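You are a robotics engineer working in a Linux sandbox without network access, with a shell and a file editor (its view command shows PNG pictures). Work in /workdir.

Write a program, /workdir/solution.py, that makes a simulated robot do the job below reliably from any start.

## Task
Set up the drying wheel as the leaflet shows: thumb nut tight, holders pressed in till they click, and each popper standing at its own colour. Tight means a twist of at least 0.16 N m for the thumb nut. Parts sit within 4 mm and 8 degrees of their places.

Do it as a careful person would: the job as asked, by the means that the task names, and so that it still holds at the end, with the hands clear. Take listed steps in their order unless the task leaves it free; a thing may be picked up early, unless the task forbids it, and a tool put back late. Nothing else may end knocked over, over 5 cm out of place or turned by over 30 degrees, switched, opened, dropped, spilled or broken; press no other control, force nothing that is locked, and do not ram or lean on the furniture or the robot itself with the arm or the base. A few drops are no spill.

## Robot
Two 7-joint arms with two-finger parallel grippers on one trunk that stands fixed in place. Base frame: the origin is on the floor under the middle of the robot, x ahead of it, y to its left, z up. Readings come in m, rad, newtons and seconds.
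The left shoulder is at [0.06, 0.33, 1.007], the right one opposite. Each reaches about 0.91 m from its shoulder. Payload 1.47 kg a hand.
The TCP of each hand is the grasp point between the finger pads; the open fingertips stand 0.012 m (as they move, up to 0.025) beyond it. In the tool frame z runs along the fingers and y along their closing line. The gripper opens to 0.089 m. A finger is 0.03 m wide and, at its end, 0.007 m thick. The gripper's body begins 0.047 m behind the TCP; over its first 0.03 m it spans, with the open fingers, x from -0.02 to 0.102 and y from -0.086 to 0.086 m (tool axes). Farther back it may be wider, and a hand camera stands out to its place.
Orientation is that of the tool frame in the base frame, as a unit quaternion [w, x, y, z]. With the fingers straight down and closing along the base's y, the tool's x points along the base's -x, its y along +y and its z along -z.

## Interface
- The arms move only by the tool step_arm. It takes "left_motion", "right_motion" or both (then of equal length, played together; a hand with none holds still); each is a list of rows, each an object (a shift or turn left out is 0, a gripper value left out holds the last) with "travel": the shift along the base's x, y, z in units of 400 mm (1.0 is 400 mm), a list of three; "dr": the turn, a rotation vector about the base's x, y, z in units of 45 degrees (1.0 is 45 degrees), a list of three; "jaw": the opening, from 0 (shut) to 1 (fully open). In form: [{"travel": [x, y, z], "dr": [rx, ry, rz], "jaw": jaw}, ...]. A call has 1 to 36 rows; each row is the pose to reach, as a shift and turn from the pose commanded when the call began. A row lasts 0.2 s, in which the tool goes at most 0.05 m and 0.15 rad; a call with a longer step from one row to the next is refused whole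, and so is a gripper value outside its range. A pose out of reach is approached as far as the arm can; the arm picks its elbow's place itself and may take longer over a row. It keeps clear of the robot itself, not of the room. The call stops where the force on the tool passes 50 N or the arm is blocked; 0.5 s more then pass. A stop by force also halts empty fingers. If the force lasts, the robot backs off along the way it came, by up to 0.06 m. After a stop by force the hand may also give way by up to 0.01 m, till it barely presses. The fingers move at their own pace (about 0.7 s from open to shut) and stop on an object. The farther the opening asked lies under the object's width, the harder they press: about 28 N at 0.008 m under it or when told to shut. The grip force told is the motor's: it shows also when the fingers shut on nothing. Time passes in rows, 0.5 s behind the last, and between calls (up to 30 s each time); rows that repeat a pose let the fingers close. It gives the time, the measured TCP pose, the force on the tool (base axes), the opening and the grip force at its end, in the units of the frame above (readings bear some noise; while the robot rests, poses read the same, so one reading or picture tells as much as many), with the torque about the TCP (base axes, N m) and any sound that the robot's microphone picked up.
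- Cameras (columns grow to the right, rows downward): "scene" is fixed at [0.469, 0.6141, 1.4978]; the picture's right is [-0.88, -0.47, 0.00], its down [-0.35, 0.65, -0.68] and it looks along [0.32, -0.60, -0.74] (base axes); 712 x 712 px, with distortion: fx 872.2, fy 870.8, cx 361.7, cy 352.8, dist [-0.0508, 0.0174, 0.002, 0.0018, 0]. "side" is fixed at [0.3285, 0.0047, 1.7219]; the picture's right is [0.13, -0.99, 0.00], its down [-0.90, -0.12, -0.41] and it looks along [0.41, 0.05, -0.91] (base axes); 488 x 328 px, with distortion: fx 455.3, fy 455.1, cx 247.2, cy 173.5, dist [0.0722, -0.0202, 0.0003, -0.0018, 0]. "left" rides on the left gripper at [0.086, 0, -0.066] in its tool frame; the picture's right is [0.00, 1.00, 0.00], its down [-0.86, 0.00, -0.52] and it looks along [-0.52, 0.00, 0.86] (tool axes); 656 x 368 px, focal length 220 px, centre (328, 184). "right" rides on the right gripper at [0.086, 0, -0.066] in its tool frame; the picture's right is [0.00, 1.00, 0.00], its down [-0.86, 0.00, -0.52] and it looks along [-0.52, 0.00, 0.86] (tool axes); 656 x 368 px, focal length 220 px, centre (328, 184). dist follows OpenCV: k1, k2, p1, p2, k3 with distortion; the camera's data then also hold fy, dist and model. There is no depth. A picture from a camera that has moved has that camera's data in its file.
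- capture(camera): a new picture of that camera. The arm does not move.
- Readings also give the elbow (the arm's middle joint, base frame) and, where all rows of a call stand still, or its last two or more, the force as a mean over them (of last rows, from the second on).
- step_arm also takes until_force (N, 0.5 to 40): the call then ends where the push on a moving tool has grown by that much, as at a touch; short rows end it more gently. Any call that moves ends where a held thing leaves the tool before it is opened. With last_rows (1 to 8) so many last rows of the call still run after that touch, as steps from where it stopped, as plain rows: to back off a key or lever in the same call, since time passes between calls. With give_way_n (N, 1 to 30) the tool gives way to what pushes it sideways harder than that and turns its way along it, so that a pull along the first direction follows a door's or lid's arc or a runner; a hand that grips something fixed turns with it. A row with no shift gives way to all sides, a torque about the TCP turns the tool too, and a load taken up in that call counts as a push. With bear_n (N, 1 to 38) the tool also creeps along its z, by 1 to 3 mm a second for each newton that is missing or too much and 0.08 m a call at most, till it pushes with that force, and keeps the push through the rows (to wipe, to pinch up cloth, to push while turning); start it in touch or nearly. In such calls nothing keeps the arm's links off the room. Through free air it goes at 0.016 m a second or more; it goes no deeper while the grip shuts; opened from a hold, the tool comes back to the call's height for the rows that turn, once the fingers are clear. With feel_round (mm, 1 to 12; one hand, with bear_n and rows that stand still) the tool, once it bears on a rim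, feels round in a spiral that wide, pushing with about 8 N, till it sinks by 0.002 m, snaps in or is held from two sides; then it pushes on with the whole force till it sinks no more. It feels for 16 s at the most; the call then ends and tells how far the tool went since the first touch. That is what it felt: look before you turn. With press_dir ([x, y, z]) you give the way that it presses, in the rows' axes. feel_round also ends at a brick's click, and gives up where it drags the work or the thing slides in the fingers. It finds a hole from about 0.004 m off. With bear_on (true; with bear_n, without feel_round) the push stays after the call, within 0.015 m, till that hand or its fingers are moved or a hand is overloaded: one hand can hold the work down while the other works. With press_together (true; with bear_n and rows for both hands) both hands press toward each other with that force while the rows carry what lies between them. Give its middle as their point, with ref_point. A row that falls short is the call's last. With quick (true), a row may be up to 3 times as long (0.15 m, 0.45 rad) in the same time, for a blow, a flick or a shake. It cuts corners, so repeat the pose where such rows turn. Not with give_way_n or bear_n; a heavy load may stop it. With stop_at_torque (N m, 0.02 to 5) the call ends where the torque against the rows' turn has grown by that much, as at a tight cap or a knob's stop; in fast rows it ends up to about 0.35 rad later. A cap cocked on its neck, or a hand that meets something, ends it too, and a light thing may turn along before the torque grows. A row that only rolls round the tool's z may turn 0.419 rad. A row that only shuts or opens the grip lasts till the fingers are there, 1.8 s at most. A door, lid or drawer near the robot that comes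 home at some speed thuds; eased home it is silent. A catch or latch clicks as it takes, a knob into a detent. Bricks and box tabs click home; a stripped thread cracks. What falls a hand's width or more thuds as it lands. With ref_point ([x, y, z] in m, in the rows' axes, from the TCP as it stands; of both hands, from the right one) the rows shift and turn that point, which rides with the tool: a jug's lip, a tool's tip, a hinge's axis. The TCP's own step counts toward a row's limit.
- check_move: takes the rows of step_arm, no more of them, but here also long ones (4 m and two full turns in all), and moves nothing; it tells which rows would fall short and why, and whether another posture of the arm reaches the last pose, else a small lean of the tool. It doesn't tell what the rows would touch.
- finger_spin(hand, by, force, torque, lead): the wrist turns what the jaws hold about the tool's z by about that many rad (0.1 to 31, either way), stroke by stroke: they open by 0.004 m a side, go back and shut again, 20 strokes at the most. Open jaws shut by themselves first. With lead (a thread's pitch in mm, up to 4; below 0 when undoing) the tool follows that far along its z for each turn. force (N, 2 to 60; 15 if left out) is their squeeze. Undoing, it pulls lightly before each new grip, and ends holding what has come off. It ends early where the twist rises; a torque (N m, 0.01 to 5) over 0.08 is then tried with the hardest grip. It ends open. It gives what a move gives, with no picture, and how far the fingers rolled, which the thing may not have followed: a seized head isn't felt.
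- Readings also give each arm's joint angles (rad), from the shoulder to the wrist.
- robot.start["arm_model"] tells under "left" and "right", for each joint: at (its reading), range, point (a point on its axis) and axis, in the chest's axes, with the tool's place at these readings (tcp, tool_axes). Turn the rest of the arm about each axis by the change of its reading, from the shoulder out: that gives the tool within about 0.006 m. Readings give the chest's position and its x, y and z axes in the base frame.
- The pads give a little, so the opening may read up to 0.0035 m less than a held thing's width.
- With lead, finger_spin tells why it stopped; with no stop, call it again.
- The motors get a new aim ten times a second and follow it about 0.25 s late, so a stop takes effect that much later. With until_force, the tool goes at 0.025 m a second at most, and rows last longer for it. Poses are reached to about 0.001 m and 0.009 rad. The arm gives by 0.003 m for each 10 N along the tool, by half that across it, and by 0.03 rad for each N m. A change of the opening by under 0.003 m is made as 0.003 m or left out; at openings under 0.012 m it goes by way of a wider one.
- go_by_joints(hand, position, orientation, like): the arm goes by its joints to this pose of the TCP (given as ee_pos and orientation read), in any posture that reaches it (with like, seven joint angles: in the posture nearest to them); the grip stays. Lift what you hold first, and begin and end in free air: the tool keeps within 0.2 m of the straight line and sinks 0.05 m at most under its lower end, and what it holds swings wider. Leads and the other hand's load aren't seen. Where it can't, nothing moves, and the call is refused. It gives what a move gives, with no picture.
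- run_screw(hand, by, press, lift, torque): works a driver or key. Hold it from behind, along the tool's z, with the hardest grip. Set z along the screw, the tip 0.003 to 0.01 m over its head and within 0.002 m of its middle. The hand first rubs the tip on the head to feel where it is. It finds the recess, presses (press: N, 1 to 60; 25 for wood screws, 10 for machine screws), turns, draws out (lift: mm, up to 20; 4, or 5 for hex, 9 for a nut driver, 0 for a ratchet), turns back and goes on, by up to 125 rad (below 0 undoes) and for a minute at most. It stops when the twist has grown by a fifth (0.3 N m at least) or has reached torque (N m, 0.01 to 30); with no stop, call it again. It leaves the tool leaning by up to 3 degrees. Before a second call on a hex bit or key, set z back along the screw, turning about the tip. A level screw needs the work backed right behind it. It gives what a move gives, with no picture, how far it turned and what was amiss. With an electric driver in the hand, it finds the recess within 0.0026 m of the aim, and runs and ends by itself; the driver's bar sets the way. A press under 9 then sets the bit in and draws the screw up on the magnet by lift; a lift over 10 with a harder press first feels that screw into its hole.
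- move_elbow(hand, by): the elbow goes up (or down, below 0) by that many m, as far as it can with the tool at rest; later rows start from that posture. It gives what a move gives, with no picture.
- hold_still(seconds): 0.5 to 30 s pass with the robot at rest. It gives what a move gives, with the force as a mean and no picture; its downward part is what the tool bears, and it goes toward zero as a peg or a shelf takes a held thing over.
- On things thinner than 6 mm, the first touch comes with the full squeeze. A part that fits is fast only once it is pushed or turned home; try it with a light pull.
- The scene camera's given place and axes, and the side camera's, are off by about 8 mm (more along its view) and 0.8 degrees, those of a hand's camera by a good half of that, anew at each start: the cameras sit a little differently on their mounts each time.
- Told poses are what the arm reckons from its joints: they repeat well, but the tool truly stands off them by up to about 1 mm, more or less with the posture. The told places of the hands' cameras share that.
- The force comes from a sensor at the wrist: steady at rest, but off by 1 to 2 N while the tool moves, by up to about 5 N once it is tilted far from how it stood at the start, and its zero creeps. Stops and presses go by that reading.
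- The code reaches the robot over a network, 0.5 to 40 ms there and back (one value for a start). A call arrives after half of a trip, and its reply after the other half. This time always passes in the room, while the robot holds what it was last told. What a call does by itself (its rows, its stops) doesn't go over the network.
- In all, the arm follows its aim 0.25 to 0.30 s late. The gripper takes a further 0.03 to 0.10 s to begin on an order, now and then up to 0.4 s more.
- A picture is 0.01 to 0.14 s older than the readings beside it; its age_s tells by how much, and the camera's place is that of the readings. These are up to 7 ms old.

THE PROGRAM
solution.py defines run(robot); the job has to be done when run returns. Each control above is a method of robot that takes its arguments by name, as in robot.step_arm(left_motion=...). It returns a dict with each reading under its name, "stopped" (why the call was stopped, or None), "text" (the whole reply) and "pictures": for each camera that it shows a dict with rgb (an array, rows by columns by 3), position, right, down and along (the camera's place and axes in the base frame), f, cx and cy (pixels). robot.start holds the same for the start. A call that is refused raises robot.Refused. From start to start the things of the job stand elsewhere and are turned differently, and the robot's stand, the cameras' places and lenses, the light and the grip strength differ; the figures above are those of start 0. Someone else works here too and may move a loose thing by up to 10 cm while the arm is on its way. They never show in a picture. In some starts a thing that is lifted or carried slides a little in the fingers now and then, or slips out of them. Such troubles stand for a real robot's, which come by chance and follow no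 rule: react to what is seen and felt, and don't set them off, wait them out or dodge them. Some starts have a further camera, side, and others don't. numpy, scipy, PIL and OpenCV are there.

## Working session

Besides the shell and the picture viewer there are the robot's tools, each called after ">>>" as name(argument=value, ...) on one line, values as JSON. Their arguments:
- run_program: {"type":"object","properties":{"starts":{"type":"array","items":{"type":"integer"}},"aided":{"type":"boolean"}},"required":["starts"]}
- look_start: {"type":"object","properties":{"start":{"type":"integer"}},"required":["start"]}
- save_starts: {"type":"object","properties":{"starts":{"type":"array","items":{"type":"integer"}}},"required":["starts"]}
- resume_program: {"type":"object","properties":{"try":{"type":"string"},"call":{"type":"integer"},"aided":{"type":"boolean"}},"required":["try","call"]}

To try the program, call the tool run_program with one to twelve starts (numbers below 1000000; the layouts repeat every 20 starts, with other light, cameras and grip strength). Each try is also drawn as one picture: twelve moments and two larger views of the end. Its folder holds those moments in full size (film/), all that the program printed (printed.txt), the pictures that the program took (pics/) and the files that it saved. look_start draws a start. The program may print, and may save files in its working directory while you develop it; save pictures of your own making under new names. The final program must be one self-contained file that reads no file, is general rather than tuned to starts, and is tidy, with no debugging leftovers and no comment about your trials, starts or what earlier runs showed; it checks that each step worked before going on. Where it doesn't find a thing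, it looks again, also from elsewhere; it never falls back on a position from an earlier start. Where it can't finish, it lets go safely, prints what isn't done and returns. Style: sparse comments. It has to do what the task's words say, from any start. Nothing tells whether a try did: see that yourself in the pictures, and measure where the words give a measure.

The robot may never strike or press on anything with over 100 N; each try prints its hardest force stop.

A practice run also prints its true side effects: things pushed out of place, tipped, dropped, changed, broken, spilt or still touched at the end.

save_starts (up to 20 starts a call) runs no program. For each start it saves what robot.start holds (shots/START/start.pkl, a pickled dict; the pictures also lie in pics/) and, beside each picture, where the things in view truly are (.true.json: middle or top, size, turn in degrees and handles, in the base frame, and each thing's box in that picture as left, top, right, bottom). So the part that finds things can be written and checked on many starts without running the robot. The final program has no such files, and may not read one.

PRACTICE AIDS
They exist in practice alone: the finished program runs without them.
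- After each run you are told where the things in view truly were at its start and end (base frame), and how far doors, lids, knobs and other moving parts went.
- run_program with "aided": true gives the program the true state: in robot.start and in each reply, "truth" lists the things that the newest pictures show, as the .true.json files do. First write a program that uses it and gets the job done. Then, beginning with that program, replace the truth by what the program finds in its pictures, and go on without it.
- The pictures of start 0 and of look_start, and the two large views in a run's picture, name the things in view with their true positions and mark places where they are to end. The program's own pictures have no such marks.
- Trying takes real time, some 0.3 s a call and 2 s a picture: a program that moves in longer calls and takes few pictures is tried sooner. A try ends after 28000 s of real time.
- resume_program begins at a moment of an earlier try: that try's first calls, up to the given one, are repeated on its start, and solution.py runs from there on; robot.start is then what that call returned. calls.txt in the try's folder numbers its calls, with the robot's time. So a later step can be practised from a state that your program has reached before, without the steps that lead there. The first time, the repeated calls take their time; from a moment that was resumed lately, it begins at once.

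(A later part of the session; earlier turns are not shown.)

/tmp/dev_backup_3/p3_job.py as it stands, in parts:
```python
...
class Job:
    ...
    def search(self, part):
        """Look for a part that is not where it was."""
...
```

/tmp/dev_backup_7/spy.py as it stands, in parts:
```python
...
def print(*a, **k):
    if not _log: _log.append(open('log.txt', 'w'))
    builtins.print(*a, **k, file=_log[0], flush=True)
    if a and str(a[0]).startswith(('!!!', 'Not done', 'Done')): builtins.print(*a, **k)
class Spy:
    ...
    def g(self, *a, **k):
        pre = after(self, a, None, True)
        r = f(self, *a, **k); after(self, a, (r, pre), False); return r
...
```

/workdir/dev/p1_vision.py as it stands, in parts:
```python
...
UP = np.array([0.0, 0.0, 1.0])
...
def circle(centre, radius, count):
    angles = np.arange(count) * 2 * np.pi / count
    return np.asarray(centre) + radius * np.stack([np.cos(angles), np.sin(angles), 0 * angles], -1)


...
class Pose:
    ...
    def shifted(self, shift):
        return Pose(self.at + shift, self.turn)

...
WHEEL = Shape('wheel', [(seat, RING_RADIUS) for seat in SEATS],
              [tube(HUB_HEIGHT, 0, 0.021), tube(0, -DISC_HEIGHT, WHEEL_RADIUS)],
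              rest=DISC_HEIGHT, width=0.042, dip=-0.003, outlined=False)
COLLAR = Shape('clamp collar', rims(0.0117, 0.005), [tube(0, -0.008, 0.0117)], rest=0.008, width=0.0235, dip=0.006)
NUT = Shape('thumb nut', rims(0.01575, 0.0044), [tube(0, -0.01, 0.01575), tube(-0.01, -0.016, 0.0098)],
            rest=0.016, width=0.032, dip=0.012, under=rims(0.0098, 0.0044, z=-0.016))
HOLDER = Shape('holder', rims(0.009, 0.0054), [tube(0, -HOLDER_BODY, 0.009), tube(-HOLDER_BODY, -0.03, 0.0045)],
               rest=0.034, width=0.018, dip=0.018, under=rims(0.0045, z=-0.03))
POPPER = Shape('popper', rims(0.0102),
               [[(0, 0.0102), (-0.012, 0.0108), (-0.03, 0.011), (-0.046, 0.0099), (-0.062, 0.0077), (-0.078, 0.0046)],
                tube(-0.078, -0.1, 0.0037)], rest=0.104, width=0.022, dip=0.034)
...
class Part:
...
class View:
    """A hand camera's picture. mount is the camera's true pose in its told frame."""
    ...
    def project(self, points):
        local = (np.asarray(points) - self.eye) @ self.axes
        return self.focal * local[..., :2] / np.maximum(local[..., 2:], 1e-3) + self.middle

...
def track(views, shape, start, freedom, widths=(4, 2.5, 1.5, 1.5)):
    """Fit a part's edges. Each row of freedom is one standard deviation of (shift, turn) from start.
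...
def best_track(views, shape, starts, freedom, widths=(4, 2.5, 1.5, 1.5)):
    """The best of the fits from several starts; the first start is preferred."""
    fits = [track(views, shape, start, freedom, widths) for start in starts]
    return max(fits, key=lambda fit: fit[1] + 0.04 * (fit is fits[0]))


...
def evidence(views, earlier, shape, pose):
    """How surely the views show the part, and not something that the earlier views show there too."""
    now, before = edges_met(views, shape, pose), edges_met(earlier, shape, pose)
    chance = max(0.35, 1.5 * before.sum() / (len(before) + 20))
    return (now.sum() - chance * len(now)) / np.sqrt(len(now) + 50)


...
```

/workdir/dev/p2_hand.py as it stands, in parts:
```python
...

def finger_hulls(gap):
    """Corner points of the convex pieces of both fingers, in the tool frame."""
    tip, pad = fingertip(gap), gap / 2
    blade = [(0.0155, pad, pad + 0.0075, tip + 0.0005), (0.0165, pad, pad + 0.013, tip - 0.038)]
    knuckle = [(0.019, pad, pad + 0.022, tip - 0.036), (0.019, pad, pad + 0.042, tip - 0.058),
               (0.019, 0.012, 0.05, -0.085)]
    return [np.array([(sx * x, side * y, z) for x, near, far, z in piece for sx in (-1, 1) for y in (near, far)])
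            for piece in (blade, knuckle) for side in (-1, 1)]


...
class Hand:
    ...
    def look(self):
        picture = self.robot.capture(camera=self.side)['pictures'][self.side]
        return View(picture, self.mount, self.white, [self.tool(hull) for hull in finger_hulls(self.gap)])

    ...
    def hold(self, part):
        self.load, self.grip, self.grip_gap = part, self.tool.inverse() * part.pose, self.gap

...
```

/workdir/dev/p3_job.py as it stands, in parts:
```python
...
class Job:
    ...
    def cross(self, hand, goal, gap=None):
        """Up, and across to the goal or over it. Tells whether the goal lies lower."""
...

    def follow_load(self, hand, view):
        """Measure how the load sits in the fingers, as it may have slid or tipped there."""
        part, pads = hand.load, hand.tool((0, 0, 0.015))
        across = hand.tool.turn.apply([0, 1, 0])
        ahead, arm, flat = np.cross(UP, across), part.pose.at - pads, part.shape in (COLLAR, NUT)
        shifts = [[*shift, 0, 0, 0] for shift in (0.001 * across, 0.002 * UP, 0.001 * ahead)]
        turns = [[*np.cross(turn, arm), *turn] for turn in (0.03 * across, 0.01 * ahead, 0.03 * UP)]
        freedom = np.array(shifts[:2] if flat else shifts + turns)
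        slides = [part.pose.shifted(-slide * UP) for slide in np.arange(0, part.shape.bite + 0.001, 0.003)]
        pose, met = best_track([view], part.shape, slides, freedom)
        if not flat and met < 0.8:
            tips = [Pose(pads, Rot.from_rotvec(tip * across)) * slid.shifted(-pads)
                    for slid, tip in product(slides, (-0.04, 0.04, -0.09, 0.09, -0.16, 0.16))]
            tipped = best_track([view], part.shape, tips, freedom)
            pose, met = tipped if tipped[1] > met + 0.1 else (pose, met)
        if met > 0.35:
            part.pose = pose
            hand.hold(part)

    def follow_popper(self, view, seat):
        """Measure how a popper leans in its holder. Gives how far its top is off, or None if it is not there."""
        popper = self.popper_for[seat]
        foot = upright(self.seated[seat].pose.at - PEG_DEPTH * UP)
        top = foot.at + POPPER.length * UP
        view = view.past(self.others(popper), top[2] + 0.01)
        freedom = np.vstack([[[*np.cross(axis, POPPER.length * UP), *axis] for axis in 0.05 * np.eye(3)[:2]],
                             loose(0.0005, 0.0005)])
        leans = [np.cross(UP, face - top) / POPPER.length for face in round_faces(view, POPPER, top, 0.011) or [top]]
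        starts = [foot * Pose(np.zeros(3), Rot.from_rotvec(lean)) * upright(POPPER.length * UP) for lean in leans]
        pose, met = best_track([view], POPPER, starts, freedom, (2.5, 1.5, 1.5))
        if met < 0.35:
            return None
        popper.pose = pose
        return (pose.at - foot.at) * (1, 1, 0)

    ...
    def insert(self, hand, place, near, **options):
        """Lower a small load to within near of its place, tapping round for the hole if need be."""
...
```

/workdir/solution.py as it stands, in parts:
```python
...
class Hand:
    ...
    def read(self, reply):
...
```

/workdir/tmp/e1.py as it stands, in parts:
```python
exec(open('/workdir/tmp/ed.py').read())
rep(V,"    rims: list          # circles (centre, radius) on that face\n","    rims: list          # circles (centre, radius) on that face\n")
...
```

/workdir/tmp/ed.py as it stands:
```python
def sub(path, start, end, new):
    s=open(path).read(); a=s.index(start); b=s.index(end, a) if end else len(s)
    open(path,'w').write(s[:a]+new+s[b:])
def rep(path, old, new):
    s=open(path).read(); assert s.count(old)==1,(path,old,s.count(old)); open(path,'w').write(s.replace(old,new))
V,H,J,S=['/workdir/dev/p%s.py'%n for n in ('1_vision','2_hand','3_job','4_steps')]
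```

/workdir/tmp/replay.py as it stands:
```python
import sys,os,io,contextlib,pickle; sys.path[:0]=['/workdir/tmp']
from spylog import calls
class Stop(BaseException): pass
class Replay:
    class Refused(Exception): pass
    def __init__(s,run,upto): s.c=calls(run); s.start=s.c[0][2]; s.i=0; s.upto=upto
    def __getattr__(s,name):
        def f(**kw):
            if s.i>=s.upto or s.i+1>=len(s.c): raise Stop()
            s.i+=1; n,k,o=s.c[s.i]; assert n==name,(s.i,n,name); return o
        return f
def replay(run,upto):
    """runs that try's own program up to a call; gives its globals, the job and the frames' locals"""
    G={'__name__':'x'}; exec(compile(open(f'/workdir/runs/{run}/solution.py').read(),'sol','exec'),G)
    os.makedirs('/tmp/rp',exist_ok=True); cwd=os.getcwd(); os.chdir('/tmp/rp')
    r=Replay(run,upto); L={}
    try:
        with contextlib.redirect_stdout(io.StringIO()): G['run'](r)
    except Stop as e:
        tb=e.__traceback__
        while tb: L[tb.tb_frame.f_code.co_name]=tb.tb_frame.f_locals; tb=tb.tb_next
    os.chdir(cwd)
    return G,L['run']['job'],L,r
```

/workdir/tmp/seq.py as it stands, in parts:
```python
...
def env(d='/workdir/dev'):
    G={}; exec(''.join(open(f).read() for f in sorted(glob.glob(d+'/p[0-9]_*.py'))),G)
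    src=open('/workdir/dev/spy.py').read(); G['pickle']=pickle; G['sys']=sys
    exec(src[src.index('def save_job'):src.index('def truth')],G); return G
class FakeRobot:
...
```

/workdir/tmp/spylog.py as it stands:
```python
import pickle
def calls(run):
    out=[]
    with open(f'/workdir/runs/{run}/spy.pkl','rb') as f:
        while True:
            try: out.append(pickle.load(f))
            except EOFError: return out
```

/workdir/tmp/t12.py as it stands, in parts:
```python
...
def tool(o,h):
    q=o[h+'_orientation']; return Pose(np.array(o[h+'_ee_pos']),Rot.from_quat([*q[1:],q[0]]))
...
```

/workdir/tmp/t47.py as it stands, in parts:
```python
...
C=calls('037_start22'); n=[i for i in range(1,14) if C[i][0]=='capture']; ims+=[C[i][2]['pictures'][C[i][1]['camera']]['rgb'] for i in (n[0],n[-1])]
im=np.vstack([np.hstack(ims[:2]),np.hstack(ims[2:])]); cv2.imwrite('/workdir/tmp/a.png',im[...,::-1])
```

```bash
cd /workdir; cat tmp/t62.py | head -30; python3 tmp/t62.py 047_start44 119 140 | cut -c1-220; cat tmp/sheet.py; ls runs/047_start44/pics | head -50 | tr '\n' ' '
```

```text
import pickle, numpy as np, sys
from scipy.spatial.transform import Rotation as Rot
run, lo, hi = sys.argv[1], int(sys.argv[2]), int(sys.argv[3])
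f=open(f'/workdir/runs/{run}/spy.pkl','rb'); n=-1; h='left'
while True:
    try: name,kw,o=pickle.load(f)
    except EOFError: break
    n+=1
    if 'left_motion' in kw: h='left'
    if 'right_motion' in kw: h='right'
    if lo<=n<=hi:
        tr=[(t['name'][-3:], *np.round(np.array(t['centre'])*1000).astype(int).tolist(), int(t['yaw']), t['tilt']) for t in o.get('truth') or [] if 'wheel' in t['name'] or ('holder' in t['name'] and np.linalg.norm(np.array(t['centre'])-o.get(h+'_ee_pos',0))<0.05)]
        if name=='capture': print(n,'capture',tr); continue
        w,x,y,z=o[h+'_orientation']; e=(Rot.from_quat([x,y,z,w])*Rot.from_quat([1,0,0,0])).as_euler('ZYX',degrees=True).round(1)
        rows=kw.get(h+'_motion',[{}])
        print(n, h[0], np.round(np.array(rows[-1].get('travel',[0,0,0]))*400,1), '|', np.round(np.array(o[h+'_ee_pos'])*1000,1), e, o[h+'_contact_force'], o[h+'_moment'], o[h+'_finger_gap'], [l[:40] for l in o['text'].split('\n') if l.startswith('heard')], (o['stopped'] or '')[:30], tr)
119 capture [('eel', 677, 25, 823, -92, 0)]
120 l [ 18.2  94.5 -39.8] | [ 579.5 -173.4  898.1] [-44.   -7.9   0.1] [-0.4, -0.8, -0.1] [0.12, -0.06, 0.03] 0.0495 []  [('eel', 677, 25, 823, -92, 0)]
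121 l [  0.3  -0.4 -96.2] | [ 579.7 -174.4  802. ] [-44.   -7.9   0.2] [0.0, -0.3, -0.2] [0.05, 0.0, 0.01] 0.0495 []  [('eel', 677, 25, 823, -92, 0)]
122 capture [('eel', 677, 25, 823, -92, 0)]
123 l [0.1 0.8 0.1] | [ 580.1 -173.4  802. ] [-44.   -8.2  -0.3] [0.0, -0.2, -0.1] [0.03, 0.0, 0.01] 0.0495 []  [('eel', 677, 25, 823, -92, 0)]
124 l [-0.3 -0.2  0.1] | [ 580.2 -173.3  802. ] [-44.   -7.9   0.2] [-0.1, -0.3, -0.2] [0.05, -0.02, 0.01] 0.0495 []  [('eel', 677, 25, 823, -92, 0)]
125 l [ -0.4  -0.3 -23.9] | [ 579.4 -174.1  778.1] [-44.   -7.9   0.2] [-0.2, -0.5, -0.1] [0.08, -0.03, 0.02] 0.0495 []  [('eel', 677, 25, 823, -92, 0)]
126 capture [('eel', 677, 25, 823, -92, 0)]
127 l [0 0 0] | [ 578.9 -173.7  778.4] [-44.5  -8.1  -0.1] [-0.2, -0.4, -0.3] [0.05, -0.03, 0.01] 0.0312 []  [('eel', 677, 25, 823, -92, 0)]
128 l [ 0.  0. 25.] | [ 579.  -174.3  803.2] [-44.5  -8.2  -0.3] [-0.2, -0.5, -0.7] [0.07, -0.03, 0.01] 0.0312 []  [('eel', 677, 25, 823, -92, 0)]
129 l [  0.    0.  102.5] | [ 578.8 -174.   906. ] [-44.5  -8.1  -0.1] [0.1, -0.3, -0.5] [0.04, 0.0, 0.01] 0.0312 []  [('eel', 677, 25, 823, -92, 0)]
130 l [ 94.9 201.2  -0.3] | [674.3  27.7 905.3] [-26.4  -8.1   0.1] [0.2, -0.3, -0.3] [0.04, 0.02, 0.01] 0.0312 []  [('eel', 677, 25, 823, -92, 0)]
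131 capture [('eel', 677, 25, 823, -92, 0)]
132 l [ -0.6  -0.5 -17.1] | [673.6  27.5 888.1] [-26.6  -8.1   0.1] [-0.2, -0.4, -0.1] [0.06, -0.03, 0.02] 0.0312 []  [('eel', 677, 25, 823, -92, 0)]
133 capture [('eel', 677, 25, 823, -92, 0)]
134 l [ 0.3 -0.6 -0.1] | [673.8  25.9 888.1] [-26.9  -8.5  -0.5] [-0.2, -0.2, -0.1] [0.03, -0.02, 0.02] 0.0312 []  [('eel', 677, 25, 823, -92, 0)]
135 l [ 0.1  1.  -0.1] | [673.4  27.4 888.2] [-27.   -8.1   0.1] [-0.1, -0.7, -0.5] [0.1, -0.01, 0.02] 0.0312 []  [('eel', 677, 25, 823, -92, 0)]
136 l [  0.    0.  -11.2] | [675.   26.6 877.7] [-27.   -8.4  -0.1] [0.8, -1.4, -1.4] [0.05, -0.04, 0.01] 0.0312 [] stopped in row 9 (left hand):  [('eel', 674, 26, 823, -92, 0)]
137 l [0 0 0] | [675.   26.5 878.5] [-27.   -8.4  -0.1] [0.0, -0.2, -0.3] [0.03, 0.0, 0.01] 0.0504 []  [('eel', 674, 26, 823, -92, 0)]
138 l [ 0.  0. 24.] | [674.8  26.8 902.3] [-27.   -8.4  -0.1] [-0.1, -0.2, -0.1] [0.04, -0.01, 0.01] 0.0504 []  [('eel', 674, 26, 823, -92, 0)]
139 capture [('eel', 674, 26, 823, -92, 0)]
140 l [0.  0.  7.7] | [675.1  26.5 909.8] [-27.   -8.4  -0.1] [0.0, -0.4, -0.1] [0.06, 0.0, 0.01] 0.0504 []  [('eel', 674, 26, 823, -92, 0)]
import sys, glob, os, cv2, numpy as np
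run, lo, hi = sys.argv[1], int(sys.argv[2]), int(sys.argv[3])
cols = int(sys.argv[4]) if len(sys.argv) > 4 else 3
fs = [f for f in sorted(glob.glob(f'/workdir/runs/{run}/pics/*.png')) if lo <= int(os.path.basename(f).split('_')[0]) <= hi]
ims = []
for f in fs[:12]:
    im = cv2.imread(f); im = cv2.resize(im, (656, 368)); cv2.putText(im, os.path.basename(f), (5, 20), 0, 0.7, (0, 255, 255), 2); ims.append(im)
while len(ims) % cols: ims.append(np.zeros_like(ims[0]))
cv2.imwrite('/workdir/tmp/sheet.png', np.vstack([np.hstack(ims[i:i + cols]) for i in range(0, len(ims), cols)]))
000_left.json 000_left.png 000_right.json 000_right.png 000_scene.json 000_scene.png 000_side.json 000_side.png 005_right.json 005_right.png 009_right.json 009_right.png 011_right.json 011_right.png 014_right.json 014_right.png 016_right.json 016_right.png 018_right.json 018_right.png 021_right.json 021_right.png 025_right.json 025_right.png 027_right.json 027_right.png 029_right.json 029_right.png 032_right.json 032_right.png 034_right.json 034_right.png 036_right.json 036_right.png 039_right.json 039_right.png 041_right.json 041_right.png 044_right.json 044_right.png 046_right.json 046_right.png 049_right.json 049_right.png 053_right.json 053_right.png 057_right.json 057_right.png 064_right.json 064_right.png 
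```

```bash
cd /workdir; cat > tmp/t68.py <<'E'
import sys; sys.path.insert(0,'/workdir/tmp')
from replay import *
import numpy as np, cv2
np.set_printoptions(precision=1,suppress=True,linewidth=200)
ims=[]
for run,n in (('047_start44',131),('047_start44',133)):
    G,job,L,r=replay(run,n); h=job.busy; o=r.c[n][2]
    view=G['View'](o['pictures'][h.side],h.mount,h.white,[h.tool(x) for x in G['finger_hulls'](h.gap)])
    p=h.load.pose; print([(t['name'],t['centre'],t['tilt']) for t in o['truth'] if 'nut' in t['name']], p(G['NUT'].middle)*1000, np.degrees(p.tilt))
    im=np.clip((view.rgb/255)**0.5*255,0,255).astype(np.uint8); c=view.project(p.at).astype(int); x0,y0=c[0]-70,c[1]-60
    big=cv2.resize(im[y0:y0+120,x0:x0+140],None,fx=5,fy=5,interpolation=cv2.INTER_CUBIC)
    pts,_=G['outline'](view,G['NUT'],p)
    for q in view.project(p(pts)): cv2.circle(big,tuple(((q-(x0,y0)+.5)*5).astype(int)),2,(255,0,0),-1)
    ims.append(big)
cv2.imwrite('/workdir/tmp/a.png',np.hstack(ims)[...,::-1])
E
time python3 tmp/t68.py
```

```text
[('thumb nut', [0.675, 0.027, 0.886], 0)] [677.4585  26.2123 882.7847] 0.2803764345034014
[('thumb nut', [0.674, 0.027, 0.869], 0)] [676.7563  26.0092 865.5846] 0.28833740767267013
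real	0m28.735s
user	0m28.611s
sys	0m1.096s
```

View /workdir/tmp/a.png

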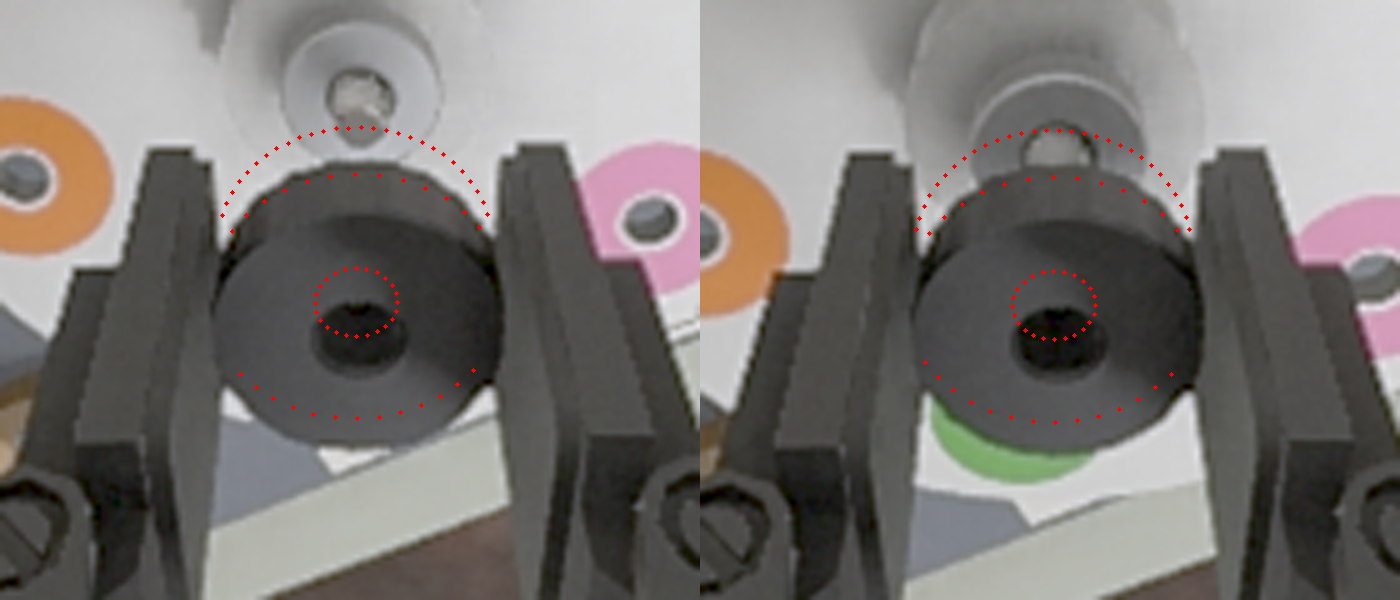

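```bash
cd /workdir; python3 - <<'E'
import glob,re,numpy as np
for f in sorted(glob.glob('runs/0[234]*/log.txt')):
    if int(f[5:8])<23: continue
    for l in open(f):
        m=re.search(r'#(\d+) load (.*?) met ([\d.]+) d\(tool\) (\[.*?\]) rot (\[.*?\]) gap ([\d.]+) (.*)',l)
        if not m: continue
        d=np.array(eval(m[4])); rest=eval(m[7]) if m[7].strip() else None
        e=np.array(rest[1]) if rest else np.zeros(3)
        if (np.linalg.norm(d)>3 or np.linalg.norm(e)>3.3 or float(m[3])<.36) and not f[5:8] in ('027','028','029','030','031','032','033','034','035','036','037'): print(f[5:-8],l.strip()[:170])
E
```

```text
023_start5 #102 load clamp collar met 0.54 d(tool) [-0.4, -0.3, -0.5] rot [0.0, -4.9, -0.0] gap 0.0241 ('ERR', [-1.6, 1.5, -2.8], 40)
024_start14 #92 load clamp collar met 0.42 d(tool) [-1.6, 0.4, -1.1] rot [-0.1, -3.7, 0.0] gap 0.0225 ('ERR', [1.8, -1.0, 2.9], 0)
024_start18 #114 load thumb nut met 0.34 d(tool) [0.0, 0.0, 0.0] rot [0.0, 0.0, 0.0] gap 0.0318 ('ERR', [0.7, -0.9, 0.3], 0)
024_start19 #153 load clamp collar met 0.49 d(tool) [-0.7, -0.2, 1.1] rot [0.0, -2.1, -0.0] gap 0.0241 ('ERR', [-2.6, -0.3, -3.9], 1)
024_start19 #171 load clamp collar met 0.65 d(tool) [-0.6, 0.2, 0.4] rot [-0.0, -4.2, 0.0] gap 0.0241 ('ERR', [-2.2, 1.7, -2.9], 0)
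024_start19 #238 load clamp collar met 0.48 d(tool) [0.0, -0.2, -0.3] rot [0.0, -0.0, -0.0] gap 0.0241 ('ERR', [-2.2, -0.4, -3.0], 0)
026_start21 #368 load holder met 0.38 d(tool) [-0.0, 0.4, -0.5] rot [0.0, 0.0, 0.0] gap 0.0179 ('ERR', [-0.8, 0.7, -5.9], 2)
026_start22 #127 load thumb nut met 0.47 d(tool) [0.0, -0.1, -0.2] rot [-0.0, 0.0, -0.0] gap 0.0316 ('ERR', [-3.4, 0.6, -1.5], 0)
040_start33 #469 load holder met 0.91 d(tool) [-0.3, 0.3, 0.3] rot [-0.0, 0.4, -0.0] gap 0.0175 ('ERR', [-0.9, -1.9, -2.6], 1)
040_start33 #488 load holder met 0.91 d(tool) [-0.5, -0.1, 0.6] rot [0.0, -0.2, 0.0] gap 0.0175 ('ERR', [-0.8, -1.8, -3.1], 0)
040_start33 #511 load holder met 0.90 d(tool) [-0.4, -0.0, 0.2] rot [-0.0, -0.4, -0.0] gap 0.0175 ('ERR', [-1.4, -1.5, -3.0], 0)
040_start33 #516 load holder met 0.86 d(tool) [-0.1, 0.0, -0.1] rot [-0.1, -0.3, 0.0] gap 0.0175 ('ERR', [-2.0, -1.7, -2.3], 1)
040_start33 #535 load holder met 0.90 d(tool) [-0.3, -0.0, -0.1] rot [-0.0, -0.3, 0.0] gap 0.0175 ('ERR', [-1.3, -2.2, -2.5], 0)
040_start33 #540 load holder met 0.91 d(tool) [-0.1, 0.0, 0.3] rot [-0.0, -0.3, -0.0] gap 0.0175 ('ERR', [-2.1, -2.2, -3.2], 1)
040_start33 #559 load holder met 0.96 d(tool) [-0.1, -0.1, -0.0] rot [-0.0, -0.3, 0.0] gap 0.0175 ('ERR', [-1.2, -2.0, -2.9], 0)
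040_start33 #564 load holder met 0.93 d(tool) [0.2, -0.1, 0.4] rot [-0.0, -0.3, 0.0] gap 0.0175 ('ERR', [-2.0, -1.6, -3.1], 0)
040_start33 #583 load holder met 0.91 d(tool) [-0.3, 0.3, -0.1] rot [-0.0, -0.2, -0.0] gap 0.0175 ('ERR', [-1.1, -2.1, -3.4], 0)
040_start33 #588 load holder met 0.94 d(tool) [0.2, -0.4, 0.4] rot [0.0, -0.3, 0.0] gap 0.0175 ('ERR', [-1.5, -1.7, -3.0], 0)
040_start33 #607 load holder met 0.90 d(tool) [0.0, -0.0, 0.0] rot [-0.0, -0.3, 0.0] gap 0.0175 ('ERR', [-1.6, -1.8, -3.3], 0)
040_start33 #612 load holder met 0.96 d(tool) [0.1, 0.1, 0.1] rot [-0.0, -0.5, 0.0] gap 0.0175 ('ERR', [-2.0, -2.0, -2.7], 1)
040_start33 #631 load holder met 0.89 d(tool) [-0.1, -0.2, 0.1] rot [0.0, -0.2, 0.0] gap 0.0175 ('ERR', [-1.8, -2.3, -2.6], 0)
040_start33 #636 load holder met 0.90 d(tool) [0.0, 0.0, -0.2] rot [-0.1, -0.4, -0.0] gap 0.0175 ('ERR', [-1.6, -2.1, -2.5], 0)
047_start32 #198 load holder met 0.81 d(tool) [0.3, -0.2, -1.0] rot [0.0, -5.6, 0.0] gap 0.0179 ('ERR', [-2.6, 1.1, -3.4], 6)
047_start32 #200 load holder met 0.70 d(tool) [0.4, -0.1, -0.1] rot [-0.0, 1.5, 0.0] gap 0.0179 ('ERR', [-2.2, 0.1, -3.3], 1)
047_start32 #202 load holder met 0.75 d(tool) [0.1, 0.2, 0.0] rot [-0.1, 0.1, -0.0] gap 0.0179 ('ERR', [-2.1, 0.0, -3.1], 2)
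047_start33 #138 load holder met 0.88 d(tool) [-0.5, 0.6, 0.8] rot [-0.0, -0.7, 0.0] gap 0.0175 ('ERR', [-1.3, 0.5, -3.5], 1)
047_start33 #191 load holder met 0.79 d(tool) [-1.7, 0.1, 1.0] rot [-0.1, 0.5, -0.0] gap 0.018 ('ERR', [-1.1, 1.5, -4.3], 0)
047_start33 #193 load holder met 0.66 d(tool) [-0.3, 0.3, 0.1] rot [0.0, 0.9, -0.0] gap 0.018 ('ERR', [-1.7, 0.6, -3.6], 0)
047_start33 #260 load holder met 0.82 d(tool) [0.2, 0.3, 0.5] rot [0.1, 0.3, -0.0] gap 0.0175 ('ERR', [-1.8, 1.4, -3.2], 0)
047_start33 #308 load holder met 0.72 d(tool) [-1.7, 0.0, 1.2] rot [0.1, -0.7, 0.0] gap 0.0175 ('ERR', [-1.0, 2.3, -3.9], 0)
047_start33 #310 load holder met 0.86 d(tool) [0.0, 0.5, -0.2] rot [-0.1, 1.9, -0.0] gap 0.0175 ('ERR', [-1.3, 1.9, -3.2], 1)
047_start33 #532 load popper met 0.92 d(tool) [-0.4, 0.3, 0.3] rot [0.0, 0.0, 0.0] gap 0.0221 ('ERR', [-1.0, 0.9, -3.2], 0)
047_start43 #182 load holder met 0.85 d(tool) [-1.2, -0.3, 1.5] rot [-0.0, 1.4, -0.0] gap 0.018 ('ERR', [-0.4, 1.1, -3.5], 0)
047_start44 #131 load thumb nut met 0.22 d(tool) [0.0, 0.0, 0.0] rot [0.0, 0.0, 0.0] gap 0.0312 ('ERR', [2.5, -0.8, -3.2], 0)
047_start44 #133 load thumb nut met 0.20 d(tool) [0.0, 0.0, 0.0] rot [0.0, 0.0, 0.0] gap 0.0312 ('ERR', [2.8, -1.0, -3.4], 0)
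047_start44 #293 load holder met 0.82 d(tool) [-1.6, 0.1, 2.4] rot [0.0, -0.9, 0.0] gap 0.0172 ('ERR', [-0.9, 1.1, -3.9], 1)
047_start44 #502 load popper met 0.83 d(tool) [-1.3, 0.4, 1.4] rot [0.0, 0.6, -0.0] gap 0.0216 ('ERR', [0.3, -0.7, -3.6], 0)
047_start45 #141 load holder met 0.83 d(tool) [-0.9, -0.5, 0.8] rot [-0.2, -0.6, -0.0] gap 0.0177 ('ERR', [-1.2, 2.2, -2.2], 0)
047_start45 #182 load holder met 0.77 d(tool) [-1.7, -0.6, 0.7] rot [-0.0, -0.2, 0.0] gap 0.018 ('ERR', [-0.8, 3.1, -2.1], 0)
047_start45 #184 load holder met 0.64 d(tool) [-0.5, -0.2, 0.5] rot [-0.0, 1.0, 0.0] gap 0.018 ('ERR', [-0.4, 2.9, -2.8], 0)
047_start45 #282 load holder met 0.79 d(tool) [-1.8, -0.3, 1.5] rot [-0.1, 0.3, -0.0] gap 0.0171 ('ERR', [0.4, 4.4, -2.7], 0)
047_start45 #284 load holder met 0.77 d(tool) [0.0, -0.1, 0.4] rot [0.0, 1.4, 0.0] gap 0.0171 ('ERR', [-0.1, 3.9, -3.4], 0)
047_start45 #416 load popper met 0.87 d(tool) [-0.4, 0.3, 0.4] rot [-0.1, 0.2, 0.0] gap 0.0219 ('ERR', [-0.7, 2.3, -2.6], 1)
047_start45 #482 load popper met 0.81 d(tool) [-1.8, -0.4, 2.5] rot [0.0, 0.3, 0.0] gap 0.0216 ('ERR', [-0.1, 1.9, -2.9], 0)
047_start45 #507 load popper met 0.89 d(tool) [-0.2, 0.1, 0.4] rot [-0.0, -0.2, 0.0] gap 0.0219 ('ERR', [-0.2, 2.9, -1.8], 0)
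```

```bash
cd /workdir; cat > tmp/t69.py <<'E'
import glob,re,pickle,sys,numpy as np
from scipy.spatial.transform import Rotation as Rot
np.set_printoptions(precision=2,suppress=True,linewidth=200)
A={}
for r in sorted(sum((glob.glob('runs/%s*'%a) for a in sys.argv[1:]),[])):
    f=open(r+'/spy.pkl','rb'); C=[]
    while True:
        try: n,k,o=pickle.load(f)
        except Exception: break
        C.append({k:v for k,v in o.items() if k!='pictures'})
    cum=np.zeros(3); last=None; rows=[]; taps=0
    for l in open(r+'/log.txt'):
        if l.startswith('PLAN'): cum=np.zeros(3); last=None
        m=re.search(r'#(\d+) load (holder|popper|thumb nut|clamp collar) met ([\d.]+) d\(tool\) (\[.*?\]) rot (\[.*?\]) gap ([\d.]+) (.*)',l)
        if m:
            cum=cum+eval(m[4]); rest=eval(m[7]) if m[7].strip() else None; last=rest and (int(m[1]),m[2],np.array(rest[1]),cum.copy()); we=None
        m=re.search(r'#(\d+) follow wheel True met [\d.]+ (\[.*?\])',l)
        if m and last and int(m[1])==last[0]:
            t=[t for t in C[last[0]]['truth'] if 'wheel' in t['name']]
            we=np.array(eval(m[2]))+[0,0,4]-np.array(t[0]['centre'])*1000 if t else None
        if 'lower ->' in l:
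            if last and we is not None:
                o=C[last[0]-1]; w,x,y,z=o['left_orientation']; R=Rot.from_quat([x,y,z,w]); h=R.apply([1,0,0])*[1,1,0]; h/=np.linalg.norm(h); yy=R.apply([0,1,0])
                rel=last[2]-we; g=rel-R.apply(last[3]); row=[rel@h,rel@yy,rel[2],g@h,g@yy,g[2]]; A.setdefault(last[1],[]).append(row); rows.append(row)
                last=None
            else: taps+=1
    if rows: print(r[5:],'mean after',np.mean(rows,0)[:3],'grasp',np.mean(rows,0)[3:],'rms after',np.sqrt(np.mean(np.square(rows),0))[:3],'grasp',np.sqrt(np.mean(np.square(rows),0))[3:],'taps',taps-1)
for k,v in A.items(): v=np.array(v); print(k,len(v),'mean',v.mean(0),'rms',np.sqrt((v**2).mean(0)))
E
python3 tmp/t69.py 047; python3 tmp/t69.py 038 040; grep -h CAL runs/047*/log.txt | cut -c1-120
```

```text
047_start32 mean after [-1.04 -0.13 -1.64] grasp [-0.56  0.19 -1.21] rms after [1.33 0.39 1.9 ] grasp [1.03 0.41 1.5 ] taps 3
047_start33 mean after [-0.64  0.26 -1.26] grasp [-0.36 -0.2  -0.91] rms after [1.23 0.37 1.52] grasp [1.07 0.31 1.05] taps 7
047_start40 mean after [-0.62  0.04 -1.09] grasp [-0.46 -0.37 -0.76] rms after [0.92 0.35 1.29] grasp [0.78 0.54 0.93] taps 4
047_start43 mean after [-0.25  0.15 -1.35] grasp [ 0.57  0.03 -0.32] rms after [0.97 0.5  1.76] grasp [0.86 0.54 0.6 ] taps 10
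047_start44 mean after [ 0.    0.29 -1.49] grasp [ 0.34  0.19 -0.76] rms after [1.09 0.5  1.79] grasp [1.06 0.48 1.  ] taps 2
047_start45 mean after [-0.75  0.3  -1.81] grasp [-0.26  0.72 -1.04] rms after [1.11 0.59 2.13] grasp [0.88 0.89 1.2 ] taps 10
clamp collar 6 mean [ 0.72  0.02  0.48  0.72 -0.05  0.1 ] rms [1.11 0.42 0.68 1.13 0.47 0.41]
thumb nut 6 mean [ 1.13 -0.15 -0.4   1.11  0.01 -0.37] rms [1.58 0.54 1.33 1.56 0.72 1.26]
holder 44 mean [-1.15  0.19 -1.8  -0.53  0.15 -1.07] rms [1.3  0.5  1.95 0.94 0.52 1.21]
popper 36 mean [-0.34  0.15 -1.5   0.    0.05 -0.8 ] rms [0.76 0.39 1.68 0.81 0.56 1.  ]
040_start32 mean after [-0.66 -0.12 -1.24] grasp [-0.48  0.52 -0.92] rms after [1.05 0.48 1.48] grasp [0.92 0.66 1.05] taps 11
040_start33 mean after [-0.14  0.   -0.79] grasp [ 0.13 -0.42 -0.87] rms after [1.16 0.25 1.3 ] grasp [1.14 0.51 1.07] taps 10
040_start40 mean after [-0.28 -0.19 -0.95] grasp [ 0.07 -0.21 -0.52] rms after [0.71 0.49 1.09] grasp [0.63 0.51 1.13] taps 5
040_start43 mean after [-0.34  0.2  -1.17] grasp [-0.09  0.04 -0.72] rms after [0.61 0.45 1.43] grasp [0.63 0.47 0.92] taps 9
clamp collar 4 mean [ 0.72 -0.46  0.47  0.72 -0.51 -0.02] rms [0.87 0.64 0.89 0.87 0.8  0.46]
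thumb nut 4 mean [ 1.01 -0.22 -0.08  1.   -0.27 -0.31] rms [1.11 0.36 0.4  1.11 0.46 0.37]
holder 24 mean [-0.74  0.09 -1.39 -0.38  0.13 -1.12] rms [0.98 0.4  1.47 0.89 0.58 1.18]
popper 18 mean [-0.45 -0.05 -1.2  -0.21  0.09 -0.49] rms [0.65 0.47 1.37 0.61 0.44 1.03]
CAL right [0.4, 0.8, -3.7] [-0.4, 0.4, 0.0] wheel [755.9, -154.3, 755.9] 0.3 white [1.0241 1.008  0.9679]
CAL left [2.3, -3.6, -2.2] [-0.1, -0.5, -0.1] wheel [675.5, 25.3, 819.4] 178.5 white [1.0339 1.0028 0.9633]
CAL right [-1.0, 2.5, -3.8] [-0.0, -0.3, -0.1] wheel [756.0, -156.0, 755.7] 0.1 white [1.067  1.0153 0.9177]
CAL left [-2.5, 1.0, 3.5] [0.4, 0.2, 0.1] wheel [676.6, 25.9, 817.8] 178.7 white [1.0424 1.0071 0.9505]
CAL right [-0.8, 1.2, 4.6] [-0.0, 0.0, 0.1] wheel [756.0, -154.7, 757.7] 0.4 white [1.0067 1.0226 0.9707]
CAL left [2.3, 1.6, 9.9] [-0.3, -0.1, -0.1] wheel [675.6, 25.4, 819.0] 178.5 white [1.0241 1.014  0.9619]
CAL right [-0.2, 3.0, 7.7] [-0.1, 0.0, -0.1] wheel [756.1, -156.5, 757.9] 0.1 white [1.1089 1.0147 0.8764]
CAL left [-2.3, 1.5, -5.4] [0.1, 0.1, 0.1] wheel [677.2, 24.6, 818.8] 179.3 white [1.0965 1.0052 0.8983]
CAL right [-1.5, -2.7, -3.1] [-0.2, 0.1, -0.1] wheel [756.3, -154.7, 758.0] 0.2 white [1.0903 1.0242 0.8855]
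CAL left [-1.2, 2.5, -3.3] [0.0, 0.3, 0.3] wheel [677.1, 25.5, 818.5] 178.7 white [1.0518 1.0248 0.9234]
CAL right [1.9, -1.8, 7.2] [0.5, -0.0, -0.2] wheel [756.1, -154.0, 757.1] 0.2 white [1.1002 1.0258 0.8739]
CAL left [5.2, 2.5, -11.9] [-0.0, 0.1, 0.1] wheel [676.4, 26.3, 818.7] 179.5 white [1.079  1.0166 0.9044]
```

```bash
cd /workdir; cat > tmp/mkloads.py <<'E'
import sys; sys.path.insert(0,'/workdir/tmp')
from replay import *
import numpy as np
out=[]
for run in sys.argv[2:]:
    G={'__name__':'x'}; exec(compile(open(f'/workdir/runs/{run}/solution.py').read(),'sol','exec'),G)
    d='/tmp/rp'+sys.argv[1]; os.makedirs(d,exist_ok=True); os.chdir(d)
    r=Replay(run,10**6); P=lambda p:(p.at.copy(),p.turn.as_quat()); st={}
    fl,hv,fw,td=G['Job'].follow_load,G['Job'].hover,G['Job'].follow_wheel,G['Job'].touch_down
    def hover(job,hand,*a,**k):
        st['rec']=dict(run=run,shape=hand.load.shape.name,grip=P(hand.grip),views=[],lows=[]); out.append(st['rec']); return hv(job,hand,*a,**k)
    def follow_load(job,hand,view):
        c=view.project(hand.load.pose.at)
        st['rec']['views'].append(dict(n=r.i,view=dict(view.__dict__,rgb=view.rgb.astype(np.float16),told=None),tool=P(hand.tool),gap=hand.gap,truth=r.c[r.i][2].get('truth'),wheel=None))
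        fl(job,hand,view); st['rec']['views'][-1]['old']=P(hand.load.pose)
    def follow_wheel(job,view):
        fw(job,view)
        if 'rec' in st and st['rec']['views'][-1]['n']==r.i: st['rec']['views'][-1]['wheel']=P(job.wheel.pose)
    def touch_down(job,*a,**k):
        x=td(job,*a,**k); st['rec']['lows'].append(x); return x
    G['Job'].hover,G['Job'].follow_load,G['Job'].follow_wheel,G['Job'].touch_down=hover,follow_load,follow_wheel,touch_down
    try:
        with contextlib.redirect_stdout(io.StringIO()): G['run'](r)
    except (Stop,AssertionError) as e: print(run,'ended',r.i,repr(e))
    print(run,len(out),flush=True)
pickle.dump(out,open('/workdir/tmp/loads_%s.pkl'%sys.argv[1],'wb'))
E
(OMP_NUM_THREADS=1 python3 tmp/mkloads.py a 047_start32 047_start33 047_start40 > /tmp/o1 2>&1 & OMP_NUM_THREADS=1 python3 tmp/mkloads.py b 047_start43 047_start44 047_start45 > /tmp/o2 2>&1; wait); cat /tmp/o1 /tmp/o2
```

```text
047_start32 19
047_start33 35
047_start40 51
047_start43 16
047_start44 33
047_start45 48
```

```bash
cd /workdir; cat > /tmp/e5.py <<'E'
exec(open('/workdir/tmp/ed.py').read())
sub(J,'    def follow_load(self','    def follow_popper(self','''    def follow_load(self, hand, view):
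        """Measure how the load sits in the fingers, as it may have slid or tipped there.
        Its distance from the camera shows poorly, so that changes only on clear evidence."""
        part, pads, across = hand.load, hand.tool((0, 0, 0.015)), hand.tool.turn.apply([0, 1, 0])
        sight = (part.pose.at - view.eye) / np.linalg.norm(part.pose.at - view.eye)
        ahead, askew = np.cross(UP, across), np.cross(sight, across)
        flat = part.shape in (COLLAR, NUT)
        turns = [] if flat else [0.03 * across, 0.01 * ahead, 0.03 * UP]
        freedom = np.array([[*shift, 0, 0, 0] for shift in (0.001 * across, 0.0015 * askew, 0.0002 * sight)]
                           + [[*np.cross(turn, part.pose.at - pads), *turn] for turn in turns])
        slides = [0.003 * k * askew for k in (0, -1, 1, -2, 2)]
        slides += [-depth * UP for depth in np.arange(0.003, part.shape.bite + 0.001, 0.003)]
        pose, met = track([view], part.shape, part.pose, freedom)
        for tips in ([0], [] if flat else [-0.04, 0.04, -0.09, 0.09, -0.16, 0.16]):
            starts = [Pose(pads, Rot.from_rotvec(tip * across)) * part.pose.shifted(slide - pads)
                      for slide, tip in product(slides, tips)]
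            if starts and met < 0.85:
                other = best_track([view], part.shape, starts, freedom)
                pose, met = other if other[1] > met + 0.12 else (pose, met)
        if met > 0.35:
            part.pose = pose
            hand.hold(part)

''')
E
python3 /tmp/e5.py; cat > tmp/t70.py <<'E'
import sys; sys.path.insert(0,'/workdir/tmp')
from seq import *
G=env(); globals().update({k:v for k,v in G.items() if not k.startswith('__')})
np.set_printoptions(precision=2,suppress=True,linewidth=200)
L=pickle.load(open('/workdir/tmp/loads_a.pkl','rb'))+pickle.load(open('/workdir/tmp/loads_b.pkl','rb'))
S={s.name:s for s in (WHEEL,COLLAR,NUT,HOLDER,POPPER)}; Q=lambda p:Pose(p[0],Rot.from_quat(p[1]))
def view_of(r):
    v=View.__new__(View); v.__dict__.update(r['view']); v.rgb=v.rgb.astype(np.float32); return v
def err(sh,r,pose):
    mid=pose((0,0,(sh.crown+(0.006 if sh is POPPER else 0)-sh.length)/2))
    t=min(r['truth'],key=lambda t:np.linalg.norm(np.array(t['centre'])-mid)); w=[t for t in r['truth'] if 'wheel' in t['name']][0]
    e=mid-t['centre']-(r['wheel'][0]+0.004*UP-w['centre']); R=Q(r['tool']).turn; y=R.apply([0,1,0]); h=np.cross(UP,y)
    return [*(np.array([e@h,e@y,e[2]])*1000),abs(np.degrees(pose.tilt)-t['tilt'])]
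res={}; job=Job(FakeRobot()); rng=np.random.default_rng(0); h=job.hands[0]
for rec in L:
    sh=S[rec['shape']]; V=rec['views']
    if sh is WHEEL or not V or V[-1]['wheel'] is None: continue
    r=V[-1]; res.setdefault((sh.name,'0grasp'),[]).append(err(sh,r,Q(r['tool'])*Q(rec['grip']))); res.setdefault((sh.name,'1old'),[]).append(err(sh,r,Q(r['old'])))
    for kind in sys.argv[1:]:
        if sh in (COLLAR,NUT) and kind=='tip': continue
        h.tool=Q(V[0]['tool']); p=h.tool*Q(rec['grip']); pads=h.tool((0,0,.015)); y=h.tool.turn.apply([0,1,0])
        if kind=='tip': p=Pose(pads,Rot.from_rotvec(rng.uniform(-.18,.18)*y))*p.shifted(-pads)
        if kind=='slide': p=p.shifted(rng.uniform(0.2,0.8)*sh.bite*UP)
        if kind=='any': a=rng.uniform(0,6.3); p=p.shifted(rng.uniform(.003,.006)*(np.cos(a)*UP+np.sin(a)*np.cross(UP,y)))
        part=Part(sh,p); h.hold(part)
        for r in V: h.tool=Q(r['tool']); h.gap=r['gap']; part.pose=h.tool*h.grip; job.follow_load(h,view_of(r))
        res.setdefault((sh.name,kind),[]).append(err(sh,r,part.pose))
for k,v in sorted(res.items()):
    v=np.array(v); print('%-28s'%(k,),len(v),'mean',v.mean(0),'rms',np.sqrt((v**2).mean(0)),'max',np.abs(v).max(0))
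E
(OMP_NUM_THREADS=1 python3 tmp/t70.py none slide > /tmp/o1 2>&1 & OMP_NUM_THREADS=1 python3 tmp/t70.py any tip > /tmp/o2 2>&1; wait); cat /tmp/o1 /tmp/o2 | sort -u
```

```text
('clamp collar', '0grasp')   6 mean [ 0.69 -0.09  0.09  0.29] rms [1.12 0.5  0.4  0.31] max [1.61 1.   0.71 0.46]
('clamp collar', '1old')     6 mean [ 0.69 -0.01  0.48  0.29] rms [1.12 0.41 0.69 0.31] max [1.61 0.67 1.12 0.46]
('clamp collar', 'any')      6 mean [-0.36 -0.04 -0.78  0.29] rms [1.61 0.37 1.55 0.31] max [2.74 0.6  2.6  0.46]
('clamp collar', 'none')     6 mean [0.46 0.01 0.25 0.29] rms [0.96 0.38 0.48 0.31] max [1.37 0.57 0.86 0.46]
('clamp collar', 'slide')    6 mean [ 0.59 -0.07  0.31  0.29] rms [1.22 0.4  1.85 0.31] max [2.48 0.67 3.21 0.46]
('holder', '0grasp')         44 mean [-0.66  0.11 -1.17  0.45] rms [1.09 0.51 1.4  0.58] max [2.19 1.3  4.67 2.35]
('holder', '1old')           44 mean [-1.16  0.17 -1.8   0.77] rms [1.29 0.5  1.95 0.95] max [2.48 1.07 3.79 2.65]
('holder', 'any')            44 mean [-1.18  0.13 -1.96  1.21] rms [2.65 0.5  3.1  1.5 ] max [5.77 1.1  6.62 3.56]
('holder', 'none')           44 mean [-0.85  0.18 -1.39  0.77] rms [1.11 0.5  1.64 0.96] max [2.47 1.09 4.42 2.61]
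('holder', 'slide')          44 mean [-1.04  0.18 -1.72  0.83] rms [1.37 0.51 1.98 1.1 ] max [2.51 1.08 3.65 3.55]
('holder', 'tip')            44 mean [-1.14  0.17 -1.79  0.77] rms [1.35 0.5  2.05 0.98] max [2.75 1.06 4.41 2.41]
('popper', '0grasp')         36 mean [-0.22  0.09 -0.8   0.43] rms [0.82 0.51 1.   0.47] max [2.05 1.38 2.38 0.88]
('popper', '1old')           36 mean [-0.34  0.15 -1.49  0.38] rms [0.75 0.38 1.67 0.48] max [2.37 0.95 3.43 1.87]
('popper', 'any')            36 mean [-0.46  0.15 -1.9   0.5 ] rms [1.27 0.38 2.64 0.65] max [4.26 0.98 6.29 1.75]
('popper', 'none')           36 mean [-0.12  0.15 -0.9   0.37] rms [0.68 0.38 1.12 0.45] max [1.78 0.97 2.53 1.53]
('popper', 'slide')          36 mean [-0.18  0.15 -1.17  0.38] rms [0.78 0.37 1.51 0.48] max [1.66 0.95 3.59 1.71]
('popper', 'tip')            36 mean [-0.13  0.15 -0.97  0.39] rms [0.7  0.38 1.22 0.47] max [1.78 0.97 2.8  1.68]
('thumb nut', '0grasp')      6 mean [ 1.13  0.01 -0.41  0.34] rms [1.56 0.71 1.28 0.36] max [2.99 1.44 2.95 0.51]
('thumb nut', '1old')        6 mean [ 1.13 -0.16 -0.43  0.34] rms [1.56 0.54 1.34 0.36] max [2.99 0.74 2.95 0.51]
('thumb nut', 'any')         6 mean [-0.76 -0.06 -2.1   0.34] rms [1.46 0.5  2.59 0.36] max [2.64 0.72 4.37 0.51]
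('thumb nut', 'none')        6 mean [-0.29  0.03 -1.47  0.34] rms [0.56 0.51 1.59 0.36] max [1.06 0.71 2.49 0.51]
('thumb nut', 'slide')       6 mean [-0.17  0.04 -1.2   0.34] rms [1.07 0.55 2.14 0.36] max [1.78 0.71 2.66 0.51]
```

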